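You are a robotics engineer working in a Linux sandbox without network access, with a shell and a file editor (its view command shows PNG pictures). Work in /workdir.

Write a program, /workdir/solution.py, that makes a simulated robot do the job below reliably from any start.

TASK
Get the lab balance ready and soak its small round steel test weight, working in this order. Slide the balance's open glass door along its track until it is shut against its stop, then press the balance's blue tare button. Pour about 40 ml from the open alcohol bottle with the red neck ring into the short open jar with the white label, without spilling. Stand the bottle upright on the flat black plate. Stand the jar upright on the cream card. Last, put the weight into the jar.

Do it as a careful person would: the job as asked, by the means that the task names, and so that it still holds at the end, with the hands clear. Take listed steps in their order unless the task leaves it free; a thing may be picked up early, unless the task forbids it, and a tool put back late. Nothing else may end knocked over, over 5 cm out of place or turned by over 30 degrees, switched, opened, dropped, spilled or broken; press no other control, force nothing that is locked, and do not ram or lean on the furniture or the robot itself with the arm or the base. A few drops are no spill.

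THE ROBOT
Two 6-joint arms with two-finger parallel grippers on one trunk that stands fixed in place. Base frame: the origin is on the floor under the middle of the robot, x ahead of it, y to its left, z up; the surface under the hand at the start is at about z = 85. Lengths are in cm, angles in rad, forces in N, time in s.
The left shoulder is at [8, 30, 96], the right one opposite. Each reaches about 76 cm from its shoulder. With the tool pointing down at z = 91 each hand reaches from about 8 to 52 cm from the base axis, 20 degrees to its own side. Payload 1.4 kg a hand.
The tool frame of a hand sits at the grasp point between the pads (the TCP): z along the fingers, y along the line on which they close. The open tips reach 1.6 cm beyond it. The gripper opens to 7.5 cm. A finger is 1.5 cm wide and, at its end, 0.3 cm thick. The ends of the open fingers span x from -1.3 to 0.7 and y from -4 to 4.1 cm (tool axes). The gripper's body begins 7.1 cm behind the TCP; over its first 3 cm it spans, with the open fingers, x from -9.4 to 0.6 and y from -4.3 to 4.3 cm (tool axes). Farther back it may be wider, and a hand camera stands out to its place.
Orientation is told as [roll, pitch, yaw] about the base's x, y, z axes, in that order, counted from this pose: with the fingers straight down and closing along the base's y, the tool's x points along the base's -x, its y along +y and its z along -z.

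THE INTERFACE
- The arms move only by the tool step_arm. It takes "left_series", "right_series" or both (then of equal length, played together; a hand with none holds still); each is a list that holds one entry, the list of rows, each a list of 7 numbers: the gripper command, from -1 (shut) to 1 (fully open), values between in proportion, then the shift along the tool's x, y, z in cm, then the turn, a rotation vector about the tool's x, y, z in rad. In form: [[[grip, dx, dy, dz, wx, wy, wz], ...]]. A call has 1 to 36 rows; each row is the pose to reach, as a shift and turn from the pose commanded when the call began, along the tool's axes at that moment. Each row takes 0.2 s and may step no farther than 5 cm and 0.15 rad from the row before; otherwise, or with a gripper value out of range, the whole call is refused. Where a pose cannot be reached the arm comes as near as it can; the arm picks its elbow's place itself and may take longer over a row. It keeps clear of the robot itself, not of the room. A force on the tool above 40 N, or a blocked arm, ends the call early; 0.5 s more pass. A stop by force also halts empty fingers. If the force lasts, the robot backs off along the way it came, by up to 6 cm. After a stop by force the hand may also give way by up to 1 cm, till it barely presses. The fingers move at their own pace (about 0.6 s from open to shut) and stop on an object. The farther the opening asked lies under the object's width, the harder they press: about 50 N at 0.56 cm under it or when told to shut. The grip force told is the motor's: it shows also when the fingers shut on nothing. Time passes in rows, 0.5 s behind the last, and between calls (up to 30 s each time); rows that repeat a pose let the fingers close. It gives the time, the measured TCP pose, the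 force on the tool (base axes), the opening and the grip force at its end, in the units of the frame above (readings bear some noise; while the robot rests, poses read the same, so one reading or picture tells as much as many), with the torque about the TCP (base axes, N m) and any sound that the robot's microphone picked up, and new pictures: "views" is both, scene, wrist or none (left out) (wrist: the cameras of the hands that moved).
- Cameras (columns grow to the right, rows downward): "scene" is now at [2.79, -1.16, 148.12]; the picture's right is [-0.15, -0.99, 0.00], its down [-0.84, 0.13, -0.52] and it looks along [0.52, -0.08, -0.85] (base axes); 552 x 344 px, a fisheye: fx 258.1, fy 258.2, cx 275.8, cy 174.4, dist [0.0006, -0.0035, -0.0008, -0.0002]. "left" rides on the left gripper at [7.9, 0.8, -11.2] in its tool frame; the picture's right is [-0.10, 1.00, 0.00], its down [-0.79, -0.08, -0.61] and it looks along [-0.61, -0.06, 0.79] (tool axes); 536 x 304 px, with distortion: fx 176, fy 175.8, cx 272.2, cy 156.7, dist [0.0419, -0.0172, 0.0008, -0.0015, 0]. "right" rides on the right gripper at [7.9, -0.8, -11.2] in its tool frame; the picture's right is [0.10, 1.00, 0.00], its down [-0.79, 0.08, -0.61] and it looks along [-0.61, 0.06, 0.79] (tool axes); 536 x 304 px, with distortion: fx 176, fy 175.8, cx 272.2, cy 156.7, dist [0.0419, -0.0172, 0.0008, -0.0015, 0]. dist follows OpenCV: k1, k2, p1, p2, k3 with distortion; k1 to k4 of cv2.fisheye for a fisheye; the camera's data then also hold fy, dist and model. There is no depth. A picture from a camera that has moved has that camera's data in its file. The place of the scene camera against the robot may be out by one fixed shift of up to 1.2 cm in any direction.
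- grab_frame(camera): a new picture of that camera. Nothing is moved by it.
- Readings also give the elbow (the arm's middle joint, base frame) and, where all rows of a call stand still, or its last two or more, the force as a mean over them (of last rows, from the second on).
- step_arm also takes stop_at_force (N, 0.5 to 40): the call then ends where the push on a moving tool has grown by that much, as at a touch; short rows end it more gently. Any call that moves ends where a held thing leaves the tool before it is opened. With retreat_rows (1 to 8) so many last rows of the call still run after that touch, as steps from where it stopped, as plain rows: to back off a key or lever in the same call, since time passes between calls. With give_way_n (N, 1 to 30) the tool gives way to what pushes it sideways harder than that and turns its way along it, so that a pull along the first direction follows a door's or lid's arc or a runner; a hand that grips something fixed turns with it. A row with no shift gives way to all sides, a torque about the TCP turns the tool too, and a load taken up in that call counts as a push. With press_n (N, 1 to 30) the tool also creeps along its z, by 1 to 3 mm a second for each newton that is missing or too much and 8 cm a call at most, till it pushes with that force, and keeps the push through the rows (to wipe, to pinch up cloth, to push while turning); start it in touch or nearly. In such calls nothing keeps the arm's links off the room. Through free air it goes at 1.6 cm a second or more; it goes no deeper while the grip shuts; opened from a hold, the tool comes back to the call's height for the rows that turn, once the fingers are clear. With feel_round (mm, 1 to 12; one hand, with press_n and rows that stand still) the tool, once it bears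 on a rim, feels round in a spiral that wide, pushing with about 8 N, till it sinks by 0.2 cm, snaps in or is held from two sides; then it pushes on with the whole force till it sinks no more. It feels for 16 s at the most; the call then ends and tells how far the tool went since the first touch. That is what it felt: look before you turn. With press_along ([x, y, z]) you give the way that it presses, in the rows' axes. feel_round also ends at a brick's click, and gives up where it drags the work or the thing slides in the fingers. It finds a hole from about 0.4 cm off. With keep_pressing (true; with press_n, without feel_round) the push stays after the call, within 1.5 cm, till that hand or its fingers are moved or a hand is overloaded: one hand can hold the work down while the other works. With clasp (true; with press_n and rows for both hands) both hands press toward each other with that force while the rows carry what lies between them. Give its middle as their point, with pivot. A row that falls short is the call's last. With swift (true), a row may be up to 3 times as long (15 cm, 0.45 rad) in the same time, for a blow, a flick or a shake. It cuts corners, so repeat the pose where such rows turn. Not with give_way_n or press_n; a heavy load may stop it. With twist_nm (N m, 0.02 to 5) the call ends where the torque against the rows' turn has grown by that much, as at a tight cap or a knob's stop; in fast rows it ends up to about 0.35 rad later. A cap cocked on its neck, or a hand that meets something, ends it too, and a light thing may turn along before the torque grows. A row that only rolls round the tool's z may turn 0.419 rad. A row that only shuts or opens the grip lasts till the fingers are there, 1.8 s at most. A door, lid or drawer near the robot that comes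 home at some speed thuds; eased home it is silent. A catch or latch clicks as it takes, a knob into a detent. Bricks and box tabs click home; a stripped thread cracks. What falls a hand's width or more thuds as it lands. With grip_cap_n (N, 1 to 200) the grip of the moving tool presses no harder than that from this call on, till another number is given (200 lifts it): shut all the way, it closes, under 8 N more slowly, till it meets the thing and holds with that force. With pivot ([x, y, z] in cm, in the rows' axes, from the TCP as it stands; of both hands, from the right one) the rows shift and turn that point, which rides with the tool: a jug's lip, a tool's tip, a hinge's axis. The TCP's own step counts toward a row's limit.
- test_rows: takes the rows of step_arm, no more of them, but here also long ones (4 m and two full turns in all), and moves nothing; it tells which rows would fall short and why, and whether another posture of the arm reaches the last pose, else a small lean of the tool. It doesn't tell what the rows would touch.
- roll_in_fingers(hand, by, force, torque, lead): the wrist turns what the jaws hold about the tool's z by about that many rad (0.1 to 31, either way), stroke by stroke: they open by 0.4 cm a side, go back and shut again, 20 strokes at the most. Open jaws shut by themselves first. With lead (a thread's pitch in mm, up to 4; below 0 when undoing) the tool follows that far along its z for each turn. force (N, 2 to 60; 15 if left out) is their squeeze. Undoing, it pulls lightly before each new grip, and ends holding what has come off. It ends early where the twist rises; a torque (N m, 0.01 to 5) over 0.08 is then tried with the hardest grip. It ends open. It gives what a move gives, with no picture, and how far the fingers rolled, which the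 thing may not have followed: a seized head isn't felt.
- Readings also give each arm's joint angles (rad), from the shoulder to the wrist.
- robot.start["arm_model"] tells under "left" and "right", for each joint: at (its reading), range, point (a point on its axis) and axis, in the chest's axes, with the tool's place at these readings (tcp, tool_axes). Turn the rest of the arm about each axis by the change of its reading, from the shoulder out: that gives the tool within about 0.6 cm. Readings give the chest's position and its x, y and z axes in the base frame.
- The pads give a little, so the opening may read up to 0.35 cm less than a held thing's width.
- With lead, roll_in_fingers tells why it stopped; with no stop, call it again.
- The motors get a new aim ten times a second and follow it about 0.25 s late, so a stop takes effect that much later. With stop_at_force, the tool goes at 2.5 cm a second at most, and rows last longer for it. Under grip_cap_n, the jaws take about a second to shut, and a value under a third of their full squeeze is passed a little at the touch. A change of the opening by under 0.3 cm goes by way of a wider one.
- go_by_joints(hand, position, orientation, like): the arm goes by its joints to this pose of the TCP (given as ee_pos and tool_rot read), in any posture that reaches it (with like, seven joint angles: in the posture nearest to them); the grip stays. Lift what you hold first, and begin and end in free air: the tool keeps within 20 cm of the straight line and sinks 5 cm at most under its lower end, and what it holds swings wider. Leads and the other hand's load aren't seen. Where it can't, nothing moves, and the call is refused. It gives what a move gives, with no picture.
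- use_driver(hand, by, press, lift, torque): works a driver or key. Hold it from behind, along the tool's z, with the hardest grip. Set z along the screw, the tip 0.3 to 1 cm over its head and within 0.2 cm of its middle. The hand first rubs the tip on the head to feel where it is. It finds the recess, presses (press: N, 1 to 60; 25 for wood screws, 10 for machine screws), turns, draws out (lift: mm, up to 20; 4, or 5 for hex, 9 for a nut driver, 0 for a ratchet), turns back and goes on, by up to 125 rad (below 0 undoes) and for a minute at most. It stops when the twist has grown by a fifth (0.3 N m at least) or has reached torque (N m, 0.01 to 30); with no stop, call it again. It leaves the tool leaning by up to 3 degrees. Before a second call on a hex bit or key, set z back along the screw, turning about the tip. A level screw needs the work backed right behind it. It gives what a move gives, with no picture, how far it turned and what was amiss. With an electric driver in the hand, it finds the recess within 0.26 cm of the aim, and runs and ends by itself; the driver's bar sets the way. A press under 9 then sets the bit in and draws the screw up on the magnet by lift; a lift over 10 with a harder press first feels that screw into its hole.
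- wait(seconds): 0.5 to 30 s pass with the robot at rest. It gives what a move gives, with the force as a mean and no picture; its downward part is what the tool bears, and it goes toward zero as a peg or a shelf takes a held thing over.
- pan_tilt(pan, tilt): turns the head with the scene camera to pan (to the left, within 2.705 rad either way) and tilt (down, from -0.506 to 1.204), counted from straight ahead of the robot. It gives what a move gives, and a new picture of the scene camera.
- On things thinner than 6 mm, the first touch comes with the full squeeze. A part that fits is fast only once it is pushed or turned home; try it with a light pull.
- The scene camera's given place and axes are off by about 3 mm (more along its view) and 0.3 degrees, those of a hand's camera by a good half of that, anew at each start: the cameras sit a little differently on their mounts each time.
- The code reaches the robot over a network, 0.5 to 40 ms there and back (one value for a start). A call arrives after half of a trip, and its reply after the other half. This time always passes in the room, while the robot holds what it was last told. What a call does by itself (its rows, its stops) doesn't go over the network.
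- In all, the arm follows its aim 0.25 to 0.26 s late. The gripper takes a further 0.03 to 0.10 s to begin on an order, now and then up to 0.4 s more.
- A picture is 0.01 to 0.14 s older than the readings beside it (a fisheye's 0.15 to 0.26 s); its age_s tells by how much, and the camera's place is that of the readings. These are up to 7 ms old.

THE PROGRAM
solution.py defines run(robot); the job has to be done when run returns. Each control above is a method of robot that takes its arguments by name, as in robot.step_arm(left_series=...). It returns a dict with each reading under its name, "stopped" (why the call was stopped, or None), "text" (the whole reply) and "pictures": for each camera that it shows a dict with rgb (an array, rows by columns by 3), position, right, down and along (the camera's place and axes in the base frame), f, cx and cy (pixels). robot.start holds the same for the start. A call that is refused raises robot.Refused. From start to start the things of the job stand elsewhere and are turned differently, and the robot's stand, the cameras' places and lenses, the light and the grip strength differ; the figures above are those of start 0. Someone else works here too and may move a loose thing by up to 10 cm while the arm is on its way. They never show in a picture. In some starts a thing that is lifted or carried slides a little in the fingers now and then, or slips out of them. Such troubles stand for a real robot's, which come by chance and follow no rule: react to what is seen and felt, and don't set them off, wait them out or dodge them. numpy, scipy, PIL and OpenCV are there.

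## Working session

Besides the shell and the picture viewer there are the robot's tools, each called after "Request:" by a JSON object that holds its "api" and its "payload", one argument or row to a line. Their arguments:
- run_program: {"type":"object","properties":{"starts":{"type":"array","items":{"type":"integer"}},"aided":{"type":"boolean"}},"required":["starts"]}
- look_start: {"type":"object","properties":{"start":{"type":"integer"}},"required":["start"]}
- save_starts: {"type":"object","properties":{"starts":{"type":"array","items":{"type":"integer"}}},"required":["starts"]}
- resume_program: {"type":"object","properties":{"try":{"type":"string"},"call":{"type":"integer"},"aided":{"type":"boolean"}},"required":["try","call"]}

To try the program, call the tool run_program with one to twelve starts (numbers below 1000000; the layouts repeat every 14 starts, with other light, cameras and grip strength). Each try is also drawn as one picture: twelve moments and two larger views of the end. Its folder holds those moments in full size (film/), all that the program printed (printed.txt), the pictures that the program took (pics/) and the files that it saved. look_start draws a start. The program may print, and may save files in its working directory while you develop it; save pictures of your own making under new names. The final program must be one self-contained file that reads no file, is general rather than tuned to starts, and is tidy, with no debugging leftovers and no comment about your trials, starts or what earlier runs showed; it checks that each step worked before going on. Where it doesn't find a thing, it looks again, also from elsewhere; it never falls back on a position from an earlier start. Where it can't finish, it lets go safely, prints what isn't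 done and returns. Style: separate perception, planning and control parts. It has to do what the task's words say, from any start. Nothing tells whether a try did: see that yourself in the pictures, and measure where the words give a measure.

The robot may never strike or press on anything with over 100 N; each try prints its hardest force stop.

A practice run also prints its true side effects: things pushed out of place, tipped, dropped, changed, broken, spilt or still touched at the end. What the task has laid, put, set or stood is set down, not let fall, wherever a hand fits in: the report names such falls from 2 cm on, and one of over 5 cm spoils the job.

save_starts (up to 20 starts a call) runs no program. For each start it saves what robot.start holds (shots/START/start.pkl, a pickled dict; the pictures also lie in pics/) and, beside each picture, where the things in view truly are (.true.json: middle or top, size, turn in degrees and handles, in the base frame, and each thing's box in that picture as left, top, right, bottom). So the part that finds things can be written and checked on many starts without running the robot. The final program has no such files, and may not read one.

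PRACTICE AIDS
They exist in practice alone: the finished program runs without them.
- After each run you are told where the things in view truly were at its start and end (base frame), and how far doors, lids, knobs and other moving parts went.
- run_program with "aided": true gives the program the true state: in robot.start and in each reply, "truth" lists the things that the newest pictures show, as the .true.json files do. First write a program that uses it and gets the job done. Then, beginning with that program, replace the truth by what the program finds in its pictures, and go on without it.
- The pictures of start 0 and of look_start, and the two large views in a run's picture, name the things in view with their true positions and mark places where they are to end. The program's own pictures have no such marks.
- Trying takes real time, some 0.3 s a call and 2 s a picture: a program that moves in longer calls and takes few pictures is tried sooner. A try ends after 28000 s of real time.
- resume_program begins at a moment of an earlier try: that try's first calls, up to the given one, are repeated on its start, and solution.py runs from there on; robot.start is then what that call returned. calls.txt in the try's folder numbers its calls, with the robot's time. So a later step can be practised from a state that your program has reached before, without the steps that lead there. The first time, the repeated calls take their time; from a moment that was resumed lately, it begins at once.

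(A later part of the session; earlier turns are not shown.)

View /tmp/s13.png

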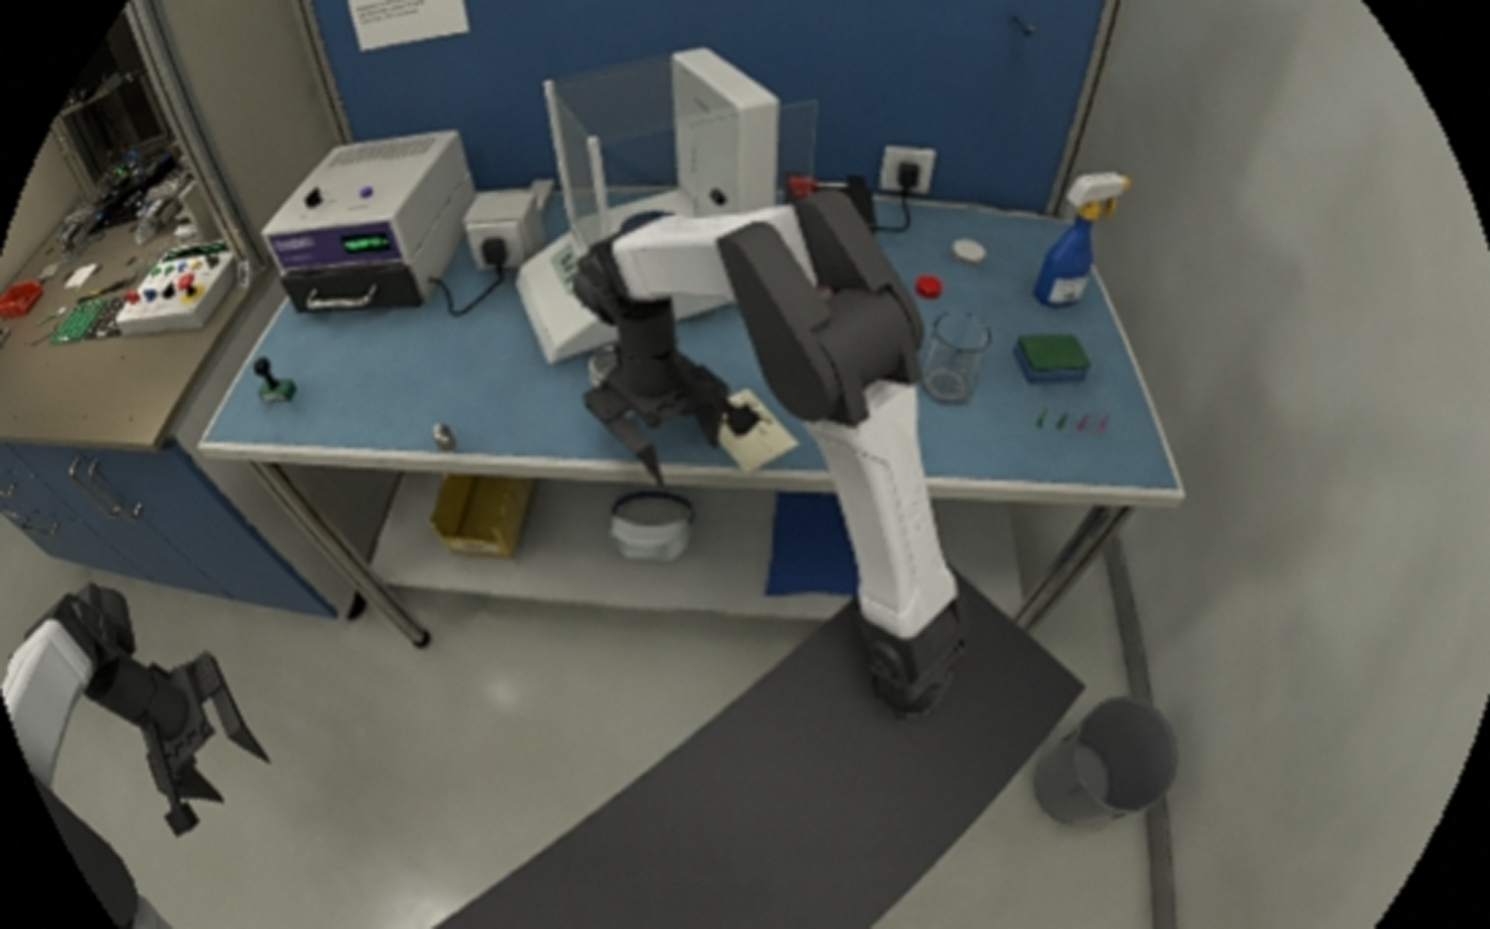

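View /tmp/m.png

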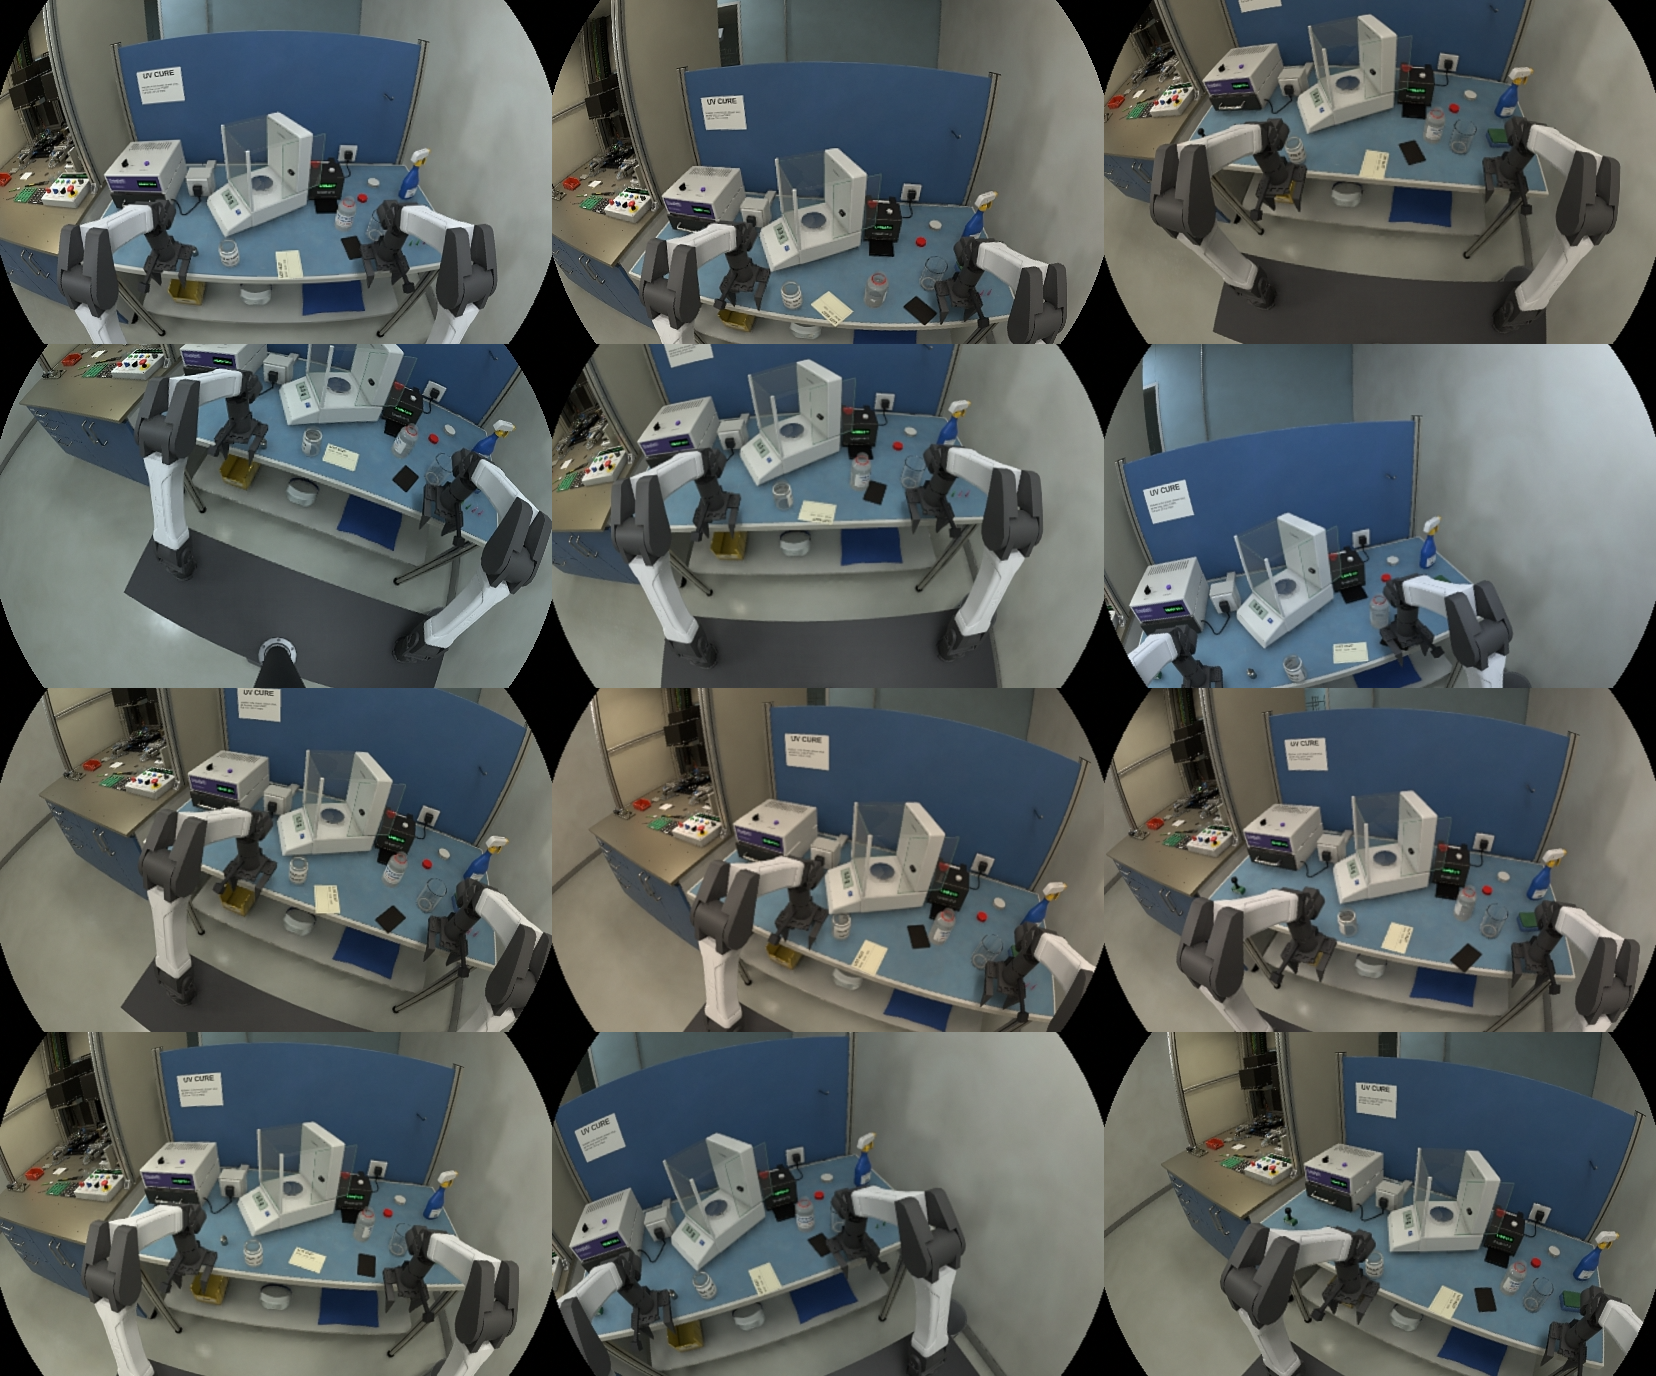

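```bash
mkdir -p /workdir/dev && cd /workdir/dev && cat > core.py <<'E'
import numpy as np, cv2, pickle, time
from scipy.spatial.transform import Rotation, Slerp

DOWN = np.diag([-1.0, 1.0, -1.0])
def unit(v):
    v = np.asarray(v, float); return v / np.linalg.norm(v, axis=-1, keepdims=True)
def rot(v):
    return cv2.Rodrigues(np.asarray(v, float))[0]
def rotvec(R):
    return Rotation.from_matrix(R).as_rotvec()
def from_rpy(rpy):
    return Rotation.from_euler('xyz', rpy).as_matrix() @ DOWN
def to_rpy(R):
    return Rotation.from_matrix(R @ DOWN).as_euler('xyz')
def aim(heading, lean, roll=0.0):
    """fingers lean forward from straight down toward heading, rolled about own z"""
    return rot([0, 0, heading]) @ rot([0, -lean, 0]) @ DOWN @ rot([0, 0, roll])

class Camera:
    def __init__(s, pic):
        s.rgb = pic.get('rgb'); s.p = np.array(pic['position'], float)
        R = np.array([pic['right'], pic['down'], pic['along']], float).T
        u, _, vt = np.linalg.svd(R); s.R = u @ vt
        s.fx, s.fy, s.cx, s.cy = pic['f'], pic.get('fy', pic['f']), pic['cx'], pic['cy']
        s.dist = np.array(pic['dist'], float); s.fish = pic['model'] == 'fisheye'
    def project(s, P):
        c = (np.asarray(P, float) - s.p) @ s.R
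        x, y, z = c[..., 0], c[..., 1], c[..., 2]; k = s.dist
        if s.fish:
            r = np.hypot(x, y) + 1e-9; t = np.arctan2(r, z); t2 = t * t
            g = t * (1 + t2 * (k[0] + t2 * (k[1] + t2 * (k[2] + t2 * k[3])))) / r
            u, v = x * g, y * g
        else:
            z = np.maximum(z, 1e-3); x = x / z; y = y / z; r2 = x * x + y * y
            q = np.minimum(r2, 3.6)
            g = 1 + q * (k[0] + q * (k[1] + q * k[4]))
            u = x * g + 2 * k[2] * x * y + k[3] * (q + 2 * x * x) * (r2 < 3.6)
            v = y * g + k[2] * (q + 2 * y * y) * (r2 < 3.6) + 2 * k[3] * x * y
        return np.stack([s.fx * u + s.cx, s.fy * v + s.cy], -1)
    def ray(s, uv):
        uv = np.asarray(uv, float); sh = uv.shape[:-1]
        K = np.array([[s.fx, 0, s.cx], [0, s.fy, s.cy], [0, 0, 1]])
        pts = uv.reshape(-1, 1, 2)
        if s.fish: n = cv2.fisheye.undistortPoints(pts, K, s.dist)
        else: n = cv2.undistortPointsIter(pts, K, s.dist, None, None, (3, 30, 1e-6))
        d = np.c_[n.reshape(-1, 2), np.ones(len(n))]
        return unit(d @ s.R.T).reshape(sh + (3,))
    def hit(s, uv, z):
        d = s.ray(uv); return s.p + d * ((z - s.p[2]) / d[..., 2])[..., None]

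class Kin:
    def __init__(s, model, chest):
        s.idx = [i for i, r in enumerate(model['range']) if r[1] > r[0]]
        g = lambda k: np.array(model[k], float)[s.idx]
        s.at, s.lim, s.pt, s.ax = g('at'), g('range'), g('point') + chest, unit(g('axis'))
        s.tcp = np.array(model['tcp']) + chest
        u, _, vt = np.linalg.svd(np.array(model['tool_axes']).T); s.R0 = u @ vt
    def fk(s, q, full=False):
        R = np.eye(3); t = np.zeros(3); pts = []; axs = []
        for i in range(6):
            pts.append(R @ s.pt[i] + t); axs.append(R @ s.ax[i])
            Ri = rot(s.ax[i] * (q[i] - s.at[i]))
            t = R @ (s.pt[i] - Ri @ s.pt[i]) + t; R = R @ Ri
        if full: return R @ s.tcp + t, R @ s.R0, np.array(pts), np.array(axs)
        return R @ s.tcp + t, R @ s.R0
    def ik(s, p, R, q0=None):
        q = (s.at if q0 is None else np.array(q0)).copy()
        for _ in range(60):
            pc, Rc, pts, axs = s.fk(q, True)
            e = np.r_[(p - pc) / 30, rotvec(R @ Rc.T)]
            if np.linalg.norm(e) < 1e-4: return q, True
            J = np.r_[np.cross(axs, pc - pts).T / 30, axs.T]
            dq = np.linalg.solve(J.T @ J + 1e-3 * np.eye(6), J.T @ e)
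            dq *= min(1, 0.4 / np.abs(dq).max())
            q = np.clip(q + dq, s.lim[:, 0], s.lim[:, 1])
        return q, np.linalg.norm(e) < 3e-3

class Bot:
    def __init__(s, robot):
        s.robot = robot; s.last = robot.start; s.log = []
        s.grip = {h: float(np.clip(s.last[h + '_opening'] / 3.75 - 1, -1, 1)) for h in ('left', 'right')}
        s.cmd = {h: s.pose(h) for h in ('left', 'right')}
        s.n = 0
    def pose(s, h):
        return np.array(s.last[h + '_ee_pos'], float), from_rpy(s.last[h + '_tool_rot'])
    def note(s, tag, r):
        s.log.append((tag, r, {h: s.cmd[h] for h in s.cmd}))
        if 'left_ee_pos' in r: s.last = r
        return r
    def rows(s, h, way, step=3.0, turn=0.12, grip=None, hold=0):
        p0, R0 = s.cmd[h]; out = []; pa, Ra = p0, R0
        if grip is not None: s.grip[h] = grip
        for p, R in way:
            w = rotvec(Ra.T @ R)
            n = int(max(1, np.ceil(np.linalg.norm(p - pa) / step), np.ceil(np.linalg.norm(w) / turn)))
            for i in range(1, n + 1):
                out.append((pa + (p - pa) * i / n, Ra @ rot(w * i / n)))
            pa, Ra = p, R
        return out + [out[-1]] * hold
    def play(s, plans, tag='', **kw):
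        n = max(len(v) for v in plans.values())
        plans = {h: v + [v[-1]] * (n - len(v)) for h, v in plans.items()}
        for a in range(0, n, 36):
            args = dict(kw)
            if a + 36 < n: args.pop('views', None)
            for h, v in plans.items():
                p0, R0 = s.cmd[h]
                args[h + '_series'] = [[[float(s.grip[h])] + (R0.T @ (p - p0)).tolist() + rotvec(R0.T @ R).tolist() for p, R in v[a:a + 36]]]
            r = s.robot.step_arm(**args)
            for h, v in plans.items(): s.cmd[h] = v[a:a + 36][-1]
            s.note(tag, r)
            if r['stopped']:
                print('STOPPED', tag, r['stopped'])
                for h in plans: s.cmd[h] = s.pose(h)
                break
        for h in plans:
            p, R = s.pose(h)
            print(tag, h, 't=%.1f' % r['time'], 'cmd', s.cmd[h][0].round(2), 'err', (p - s.cmd[h][0]).round(2), np.degrees(rotvec(R @ s.cmd[h][1].T)).round(1), 'F', r[h + '_ft_force'], 'open', r[h + '_opening'], r[h + '_grip_force'])
        return r
    def go(s, h, *way, step=3.0, turn=0.12, grip=None, hold=0, tag='', **kw):
        way = [(np.array(p, float), R) for p, R in way]
        return s.play({h: s.rows(h, way, step, turn, grip, hold)}, tag, **kw)
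    def shot(s, cam, tag=''):
        r = s.robot.grab_frame(camera=cam); s.note(tag, r); return r
    def save(s, name='log.pkl'):
        pickle.dump([('start', s.robot.start, None)] + s.log, open(name, 'wb'))
E
cat > e1.py <<'E'
def run(robot):
    b = Bot(robot)
    try:
        T = {t['name']: t for t in robot.start['truth']['things']} if isinstance(robot.start['truth'], dict) and 'things' in robot.start['truth'] else None
        print(type(robot.start['truth']), str(robot.start['truth'])[:600])
        D = np.radians
        r = b.play({'left': b.rows('left', [(np.array([39.7, 30, 102.]), aim(0, 0)), (np.array([25, 42, 102.]), aim(0.3, 0))]),
                    'right': b.rows('right', [(np.array([39.7, -30, 102.]), aim(0, 0)), (np.array([25, -42, 102.]), aim(-0.3, 0))])}, 'park', views='both')
        print(r['text'])
        r = b.note('pan', robot.pan_tilt(pan=0.0, tilt=0.85)); print(r['text'])
        # bottle
        b.go('right', ([35, -30, 100], aim(D(30), D(30))), ([45, -20, 93], aim(D(22), D(45))), tag='bottle far', views='wrist')
        b.go('right', ([50, -18, 91], aim(D(22), D(45))), tag='bottle near', views='both')
        print(b.shot('right')['text'])
        b.go('right', ([40, -22, 100], aim(D(22), D(45))), ([52, -8, 106], aim(D(40), D(60))), tag='knob', views='wrist')
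        b.go('right', ([58, -1, 105], aim(D(35), D(70))), tag='knob near', views='both')
        b.go('right', ([45, -15, 106], aim(D(35), D(60))), ([25, -42, 102.], aim(-0.3, 0)), tag='park')
        b.go('left', ([32, 37, 100], aim(D(-10), D(30))), ([38, 35.5, 90], aim(D(-10), D(40))), tag='weight', views='wrist')
        b.go('left', ([43.1, 34.9, 93], aim(D(0), D(0))), tag='weight above', views='wrist')
        b.go('left', ([40, 26, 98], aim(D(-20), D(30))), ([44, 19.3, 91], aim(D(-20), D(45))), tag='jar', views='both')
        b.go('left', ([44, 19.3, 100], aim(D(-20), D(20))), ([49.6, 17.3, 98], aim(D(-20), D(0))), tag='jar above', views='wrist')
        b.go('left', ([50, 26, 102], aim(D(-20), D(10))), ([60.5, 24.5, 97], aim(D(-20), D(20))), tag='button', views='both')
        print(b.note('wait', robot.wait(seconds=1))['text'])
    finally:
        b.save()
E
cat core.py e1.py > ../solution.py
```

```text
(no output)
```

Request:
{"api": "run_program", "payload": {
  "starts": [0],
  "aided": true
}}

```text
start 0: the program ran to its end; ended at 28 s after 14 calls; force stops 0; side effects: none; picture: runs/003_start0/film.png
truly, at the start (base frame, cm): lab balance side door middle [70.1, 0.9, 104.2], slid to 10.8 (shut 0.0, open 10.8); alcohol bottle middle [55.9, -15.9, 91.4], turned 14.0 degrees; nozzle tip jar middle [49.6, 17.3, 89.4], turned -38.0 degrees; black shim plate middle [48.3, -8.5, 85.1], turned -114.0 degrees; lot card middle [45.3, 6.9, 85.0], turned -70.0 degrees; test weight middle [43.1, 34.9, 86.8], turned 108.0 degrees; lab beaker middle [56.0, -25.0, 89.7], turned -90.0 degrees; nozzle tip middle [50.0, -46.0, 86.5], turned -90.0 degrees; sponge middle [61.0, -41.0, 86.6]; curing box cord middle [70.8, 44.4,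 85.8]; lid middle [75.0, -25.0, 85.8], turned -90.0 degrees; curing box plug middle [75.8, 40.0, 90.2], turned -90.0 degrees; balance pan middle [73.6, 15.2, 94.3], turned -150.0 degrees; lab balance middle [72.3, 17.5, 100.5], turned -150.0 degrees; degreaser spray bottle middle [77.0, -47.0, 96.2], turned 110.0 degrees; pre-inked stamp middle [50.0, 70.0, 88.7], turned -90.0 degrees
truly, at the end (base frame, cm): lab balance side door middle [71.0, 1.2, 104.2], slid to 9.49 (shut 0.0, open 10.8); lab balance tare button middle [64.7, 22.1, 91.1], slid to -0.0 (shut 0.0, open 0.2); alcohol bottle middle [55.9, -15.9, 91.4], turned 14.0 degrees; nozzle tip jar middle [54.8, 15.3, 89.4], turned -20.0 degrees; black shim plate middle [48.3, -8.5, 85.1], turned -114.0 degrees; lot card middle [45.3, 6.9, 85.0], turned -70.0 degrees; test weight middle [43.1, 34.9, 86.8], turned 108.0 degrees; balance pan middle [75.6, 14.2, 94.3], turned -152.0 degrees; lab beaker middle [56.0, -25.0, 89.7], turned -90.0 degrees; lab balance middle [74.4, 16.6, 100.5], turned -152.0 degrees; curing box plug middle [75.8, 40.0, 90.2], turned -90.0 degrees; nozzle tip middle [50.0, -37.0, 86.5], turned -90.0 degrees; nozzle tip middle [50.0, -40.0, 86.5], turned -90.0 degrees; curing box cord middle [70.8, 44.4, 85.8]; nozzle tip middle [50.0, -43.0, 86.5], turned -90.0 degrees; nozzle tip middle [50.0, -46.0, 86.5], turned -90.0 degrees
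truly, parts that move: lab balance side door slides from 0 (shut) to 108 (open) mm: 108 at the start, 94.9 to 108 on the way, 94.9 at the end; lab balance tare button slides from 0 (shut) to 2 (open) mm: -0 at the start, -0 to -0 on the way, -0 at the end; white print button slides from 0 (shut) to 4 (open) mm: -0 at the start, -0 to -0 on the way, -0 at the end; printer power switch turns from 0 (shut) to 90 (open) degrees: 90 at the start, 90 to 90 on the way, 90 at the end
]
right_tool_rot: [0.003, -0.004, 0.0]
right_ft_force: [-1.4, -0.2, -1.3]
right_moment: [0.04, -0.03, 0.06]
right_opening: 7.52
right_grip_force: 0.1
right_joint angles: [-0.003, 0.436, 0.0, 1.176, 1.525, 1.567, -0.003]
right_elbow: [19.16, -29.94, 119.91]
chest position: [-0.0, 0.0, 96.03]
chest axes: [[1.0, 0.0, 0.0], [0.0, 1.0, 0.0], [0.0, 0.0, 1.0]]
head pan, tilt: [0.0, 0.848]
bottle far right t=6.4 cmd [ 45. -20.  93.] err [ 7.1  16.56 -0.7 ] [-0.   0.2 17.4] F [-8.0, -4.0, -0.4] open 7.52 0.1
bottle near right t=7.3 cmd [ 50. -18.  91.] err [ 6.57 18.09 -0.44] [ 0.3 -0.7 17.5] F [-9.9, -7.4, -2.0] open 7.52 0.1
taken
knob right t=10.8 cmd [ 52.  -8. 106.] err [ 3.54 18.11 -0.31] [ 0.4 -0.7 16.4] F [-12.4, -8.7, -6.0] open 7.52 0.1
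knob near right t=12.0 cmd [ 58.  -1. 105.] err [-0.88 15.36 -0.28] [-3.8  3.1 19.8] F [2.7, 3.0, 1.0] open 7.52 0.1
park right t=15.8 cmd [ 25. -42. 102.] err [17.39 15.86  4.15] [  2.4 -14.   33.6] F [-0.1, -0.7, 0.1] open 7.52 0.2
weight left t=18.3 cmd [38.  35.5 90. ] err [ 12.52 -15.29  -0.4 ] [  0.4  -1.  -17.1] F [0.5, -0.1, 1.5] open 7.49 0.1
STOPPED weight above stopped in row 6 (left hand): the arm was blocked (forearm on something outside); the commanded pose is now the measured one
weight above left t=19.9 cmd [51.16 19.79 91.8 ] err [0. 0. 0.] [0. 0. 0.] F [6.2, -0.2, 3.0] open 7.49 0.1
jar left t=22.2 cmd [44.  19.3 91. ] err [ 0.49 -0.1   0.62] [-0.  -1.6 -0.3] F [-0.8, 1.6, 2.3] open 7.49 0.1
jar above left t=24.2 cmd [49.6 17.3 98. ] err [-1.32  0.56  0.97] [-3.3 -9.2 -0.5] F [-7.9, 3.6, -3.8] open 7.49 0.0
button left t=26.4 cmd [60.5 24.5 97. ] err [-1.8   0.65  2.17] [-2.2 -8.3 -0.4] F [-0.2, 1.0, -1.4] open 7.49 0.1
time: 28.0
left_ee_pos: [58.7, 25.19, 99.15]
left_tool_rot: [0.016, -0.498, -0.363]
left_ft_force: [-7.1, 0.6, -3.5]
left_mean force: [-6.35, 0.2, -2.9]
left_moment: [0.06, -0.06, -0.03]
left_opening: 7.49
left_grip_force: 0.1
left_joint angles: [0.073, 0.859, 0.0, 0.579, 1.22, 1.45, -0.255]
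left_elbow: [27.76, 28.33, 113.44]
right_ee_pos: [42.39, -26.12, 106.15]
right_tool_rot: [0.044, -0.24, 0.286]
right_ft_force: [-0.1, 0.1, 0.0]
right_mean force: [-0.26, 0.02, -0.23]
right_moment: [0.02, 0.02, 0.02]
right_opening: 7.52
right_grip_force: 0.1
right_joint angles: [0.089, 0.405, 0.0, 0.988, 1.524, 1.482, -0.192]
right_elbow: [18.27, -28.9, 120.67]
chest position: [-0.0, 0.0, 96.03]
chest axes: [[1.0, 0.0, 0.0], [0.0, 1.0, 0.0], [0.0, 0.0, 1.0]]
head pan, tilt: [0.0, 0.848]
stops so far: 1
```

```bash
cd /workdir/runs/003_start0; ls . pics film; head -c 3500 printed.txt; cat calls.txt
```

```text
.:
calls.txt
film
film.png
log.pkl
pics
printed.txt
solution.py

film:
00_0s.png
01_2s.png
02_2s.png
03_3s.png
04_7s.png
05_12s.png
06_12s.png
07_18s.png
08_22s.png
09_26s.png
10_26s.png
11_28s.png

pics:
000_left.json
000_left.png
000_right.json
000_right.png
000_scene.json
000_scene.png
001_left.json
001_left.png
001_right.json
001_right.png
001_scene.json
001_scene.png
002_scene.json
002_scene.png
003_right.json
003_right.png
004_right.json
004_right.png
004_scene.json
004_scene.png
005_right.json
005_right.png
006_right.json
006_right.png
007_right.json
007_right.png
007_scene.json
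007_scene.png
009_left.json
009_left.png
011_left.json
011_left.png
012_left.json
012_left.png
012_scene.json
012_scene.png
013_left.json
013_left.png
014_left.json
014_left.png
014_scene.json
014_scene.png
<class 'list'> [{'name': 'lab balance side door', 'centre': [70.1, 0.9, 104.2], 'handles': [[65.9, 4.8, 104.7]], 'moves': 'slides', 'axis': [0.5, -0.87, 0.0], 'now': 10.8, 'shut_open': [0.0, 10.8]}, {'name': 'alcohol bottle', 'centre': [55.9, -15.9, 91.4], 'size': [6.2, 6.2, 12.8], 'yaw': 14.0, 'tilt': 0, 'foot_top_z': [85.0, 97.8]}, {'name': 'nozzle tip jar', 'centre': [49.6, 17.3, 89.4], 'size': [5.6, 5.6, 8.8], 'yaw': -38.0, 'tilt': 0, 'foot_top_z': [85.0, 93.8]}, {'name': 'black shim plate', 'centre': [48.3, -8.5, 85.1], 'size': [9.2, 6.2, 0.3], 'yaw': -114.0, 'tilt': 0, 'foot_top_z': [85.0, 85.3]}, {'na
park left t=1.6 cmd [ 25.  42. 102.] err [ 14.74 -12.07  -1.01] [  0.1  -0.6 -17.7] F [5.5, -0.1, 2.7] open 7.49 0.0
park right t=1.6 cmd [ 25. -42. 102.] err [14.56 11.87 -1.15] [ 0.1 -0.3 17.1] F [1.0, 0.4, -1.6] open 7.52 0.0
time: 1.6
left_ee_pos: [39.74, 29.93, 100.99]
left_tool_rot: [0.0, -0.01, -0.009]
left_ft_force: [5.5, -0.1, 2.7]
left_moment: [-0.03, 0.06, -0.07]
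left_opening: 7.49
left_grip_force: 0.0
left_joint angles: [0.003, 0.44, 0.0, 1.166, 1.527, 1.571, -0.005]
left_elbow: [19.23, 29.74, 119.74]
left hand out of reach, approached as far as the arm can: row 5 (row 5: joint 4 at its end (1 is at the shoulder); short by 1.0 cm and 0.0 rad)
right_ee_pos: [39.56, -30.13, 100.85]
right_tool_rot: [0.003, -0.004, -0.002]
right_ft_force: [1.0, 0.4, -1.6]
right_moment: [0.06, -0.07, 0.0]
right_opening: 7.52
right_grip_force: 0.0
right_joint angles: [-0.005, 0.436, 0.0, 1.176, 1.525, 1.567, -0.003]
right_elbow: [19.16, -29.94, 119.91]
right hand out of reach, approached as far as the arm can: row 5 (row 5: joint 4 at its end (1 is at the shoulder); short by 1.0 cm and 0.0 rad)
left joints allow a turn about the tool's z of: [2.094, -2.094]
right joints allow a turn about the tool's z of: [2.094, -2.094]
chest position: [-0.0, 0.0, 96.03]
chest axes: [[1.0, 0.0, 0.0], [0.0, 1.0, 0.0], [0.0, 0.0, 1.0]]
head pan, tilt: [-0.155, 1.019]
time: 2.8
left_ee_pos: [39.73, 29.92, 100.98]
left_tool_rot: [0.0, -0.009, -0.009]
left_ft_force: [0.7, 0.1, 0.1]
left_moment: [-0.02, 0.0, -0.05]
left_opening: 7.49
left_grip_force: 0.1
left_joint angles: [0.003, 0.44, 0.0, 1.166, 1.527, 1.569, -0.005]
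left_elbow: [19.23, 29.74, 119.74]
right_ee_pos: [39.59, -30.09, 100.84]
right_tool_rot: [0.003, -0.004, 0.0]
right_ft_force: [-1.4, -0.2, -1.3]
right_moment: [0.04, -0.03, 0.06]
right_opening: 7.52
right_grip_force: 0.1
right_joint angles: [-0.003, 0.436, 0.0, 1.176, 1.525, 1.567, -0.003]
right_elbow: [19.16, -29.94, 119.91]
chest position: [-0.0, 0.0, 96.03]
chest axes: [[1.0, 0.0, 0.0], [0.0, 1.0, 0.0], [0.0, 0.0, 1.0]]
head pan, tilt: [0.0, 0.848]
bottle far right t=6.4 cmd [ 45. -20.  93.] err [ 7.1  16.56 -0.7 ] [-0.   0.2 17.4] F [-8.0, -4.0, -0.4] open 7.52 0.1
bottle near right t=7.3 cmd [ 50. -18.  91.] err [ 6.57 18.09 -0.44] [ 0.3 -0.7 17.5] F [-9.9, -7.4, -2.0] open 7.52 0.1
taken
knob right t=10.8 cmd [ 52.  -8. 106.] err [ 3.54 18.11 -0.31] [ 0.4 -0.7 16.4] F [-12.4, -8.7, -6.0] open 7.52 0.1
knob near right t=12.0 cmd [ 58.  -1. 105.] err [-0.88 15.36 -0.28] [-3.8  3.1 19.8] F [2.7, 3.0, 1.0] open 7.52 0.1
park right t=15.8 cmd [ 25. -42. 102.] err [17.39 15.86  4.15] [  2.4 -14.   33.6] F [-0.1, -0.7, 0.1] open 7.52 0.2
weight left t=18.3 cmd [38.  35.5 90. ] err [ 12.52 -15.29  -0.4 ] [  0.4  -1.  -17.1] F [0.5, -0.1, 1.5] open 7.49 0.1
STOPPED weight above stopped in row 6 (left hand): the arm was blocked (forearm on something out1 1.6 s step_arm
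2 2.8 s pan_tilt
3 6.4 s step_arm
4 7.3 s step_arm
5 7.7 s grab_frame
6 10.8 s step_arm
7 12.0 s step_arm
8 15.8 s step_arm
9 18.3 s step_arm
10 19.9 s step_arm
11 22.2 s step_arm
12 24.2 s step_arm
13 26.4 s step_arm
14 28.0 s wait
```

View /workdir/runs/003_start0/film.png

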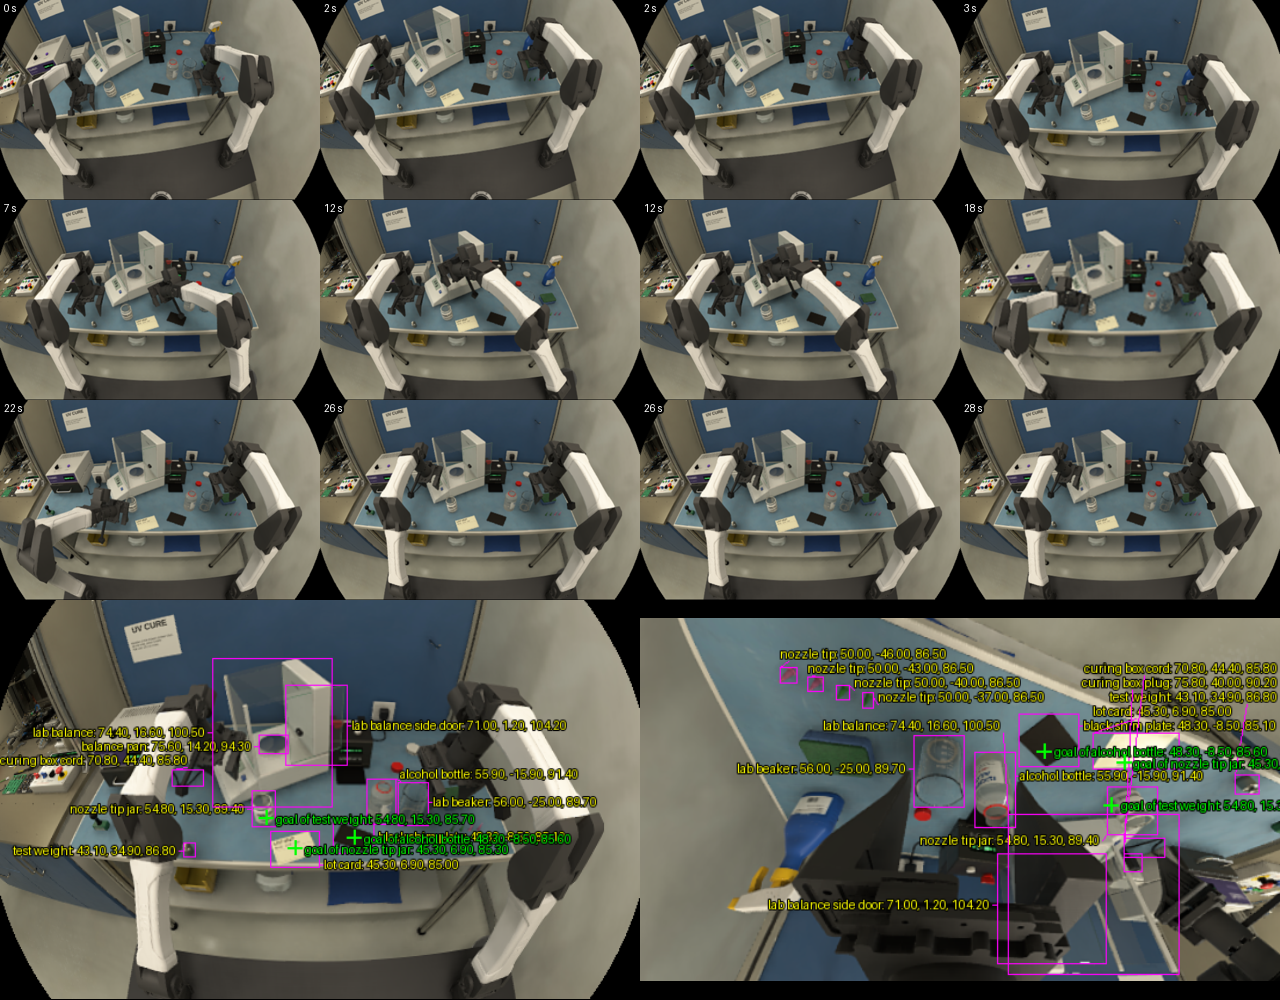

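```bash
cd /workdir/dev; cat > view.py <<'E'
import sys,cv2,numpy as np
def load(f,sc=2.0,crop=None):
    im=cv2.imread(f)
    if 'scene' not in f and 'film' not in f: im=im[::-1,::-1]
    if crop: im=im[crop[1]:crop[3],crop[0]:crop[2]]
    return cv2.resize(np.ascontiguousarray(im),None,fx=sc,fy=sc,interpolation=cv2.INTER_CUBIC)
def grid(ims,n,out='/tmp/v.png'):
    h=max(i.shape[0] for i in ims); w=max(i.shape[1] for i in ims)
    ims=[cv2.copyMakeBorder(i,0,h-i.shape[0]+2,0,w-i.shape[1]+2,cv2.BORDER_CONSTANT) for i in ims]
    while len(ims)%n: ims.append(np.zeros_like(ims[0]))
    cv2.imwrite(out,np.vstack([np.hstack(ims[i:i+n]) for i in range(0,len(ims),n)]))
if __name__=='__main__':
    d=sys.argv[1]; n=int(sys.argv[2]); sc=float(sys.argv[3]); crop=None; names=sys.argv[4:]
    if ',' in names[0]: crop=[int(x) for x in names[0].split(',')]; names=names[1:]
    import glob
    d=glob.glob(f'/workdir/runs/{d}*')[0]
    grid([load(f'{d}/pics/{x}.png',sc,crop) for x in names],n)
E
python3 view.py 003 2 1.6 004_right 006_right 012_left 014_left
```

```text
(no output)
```

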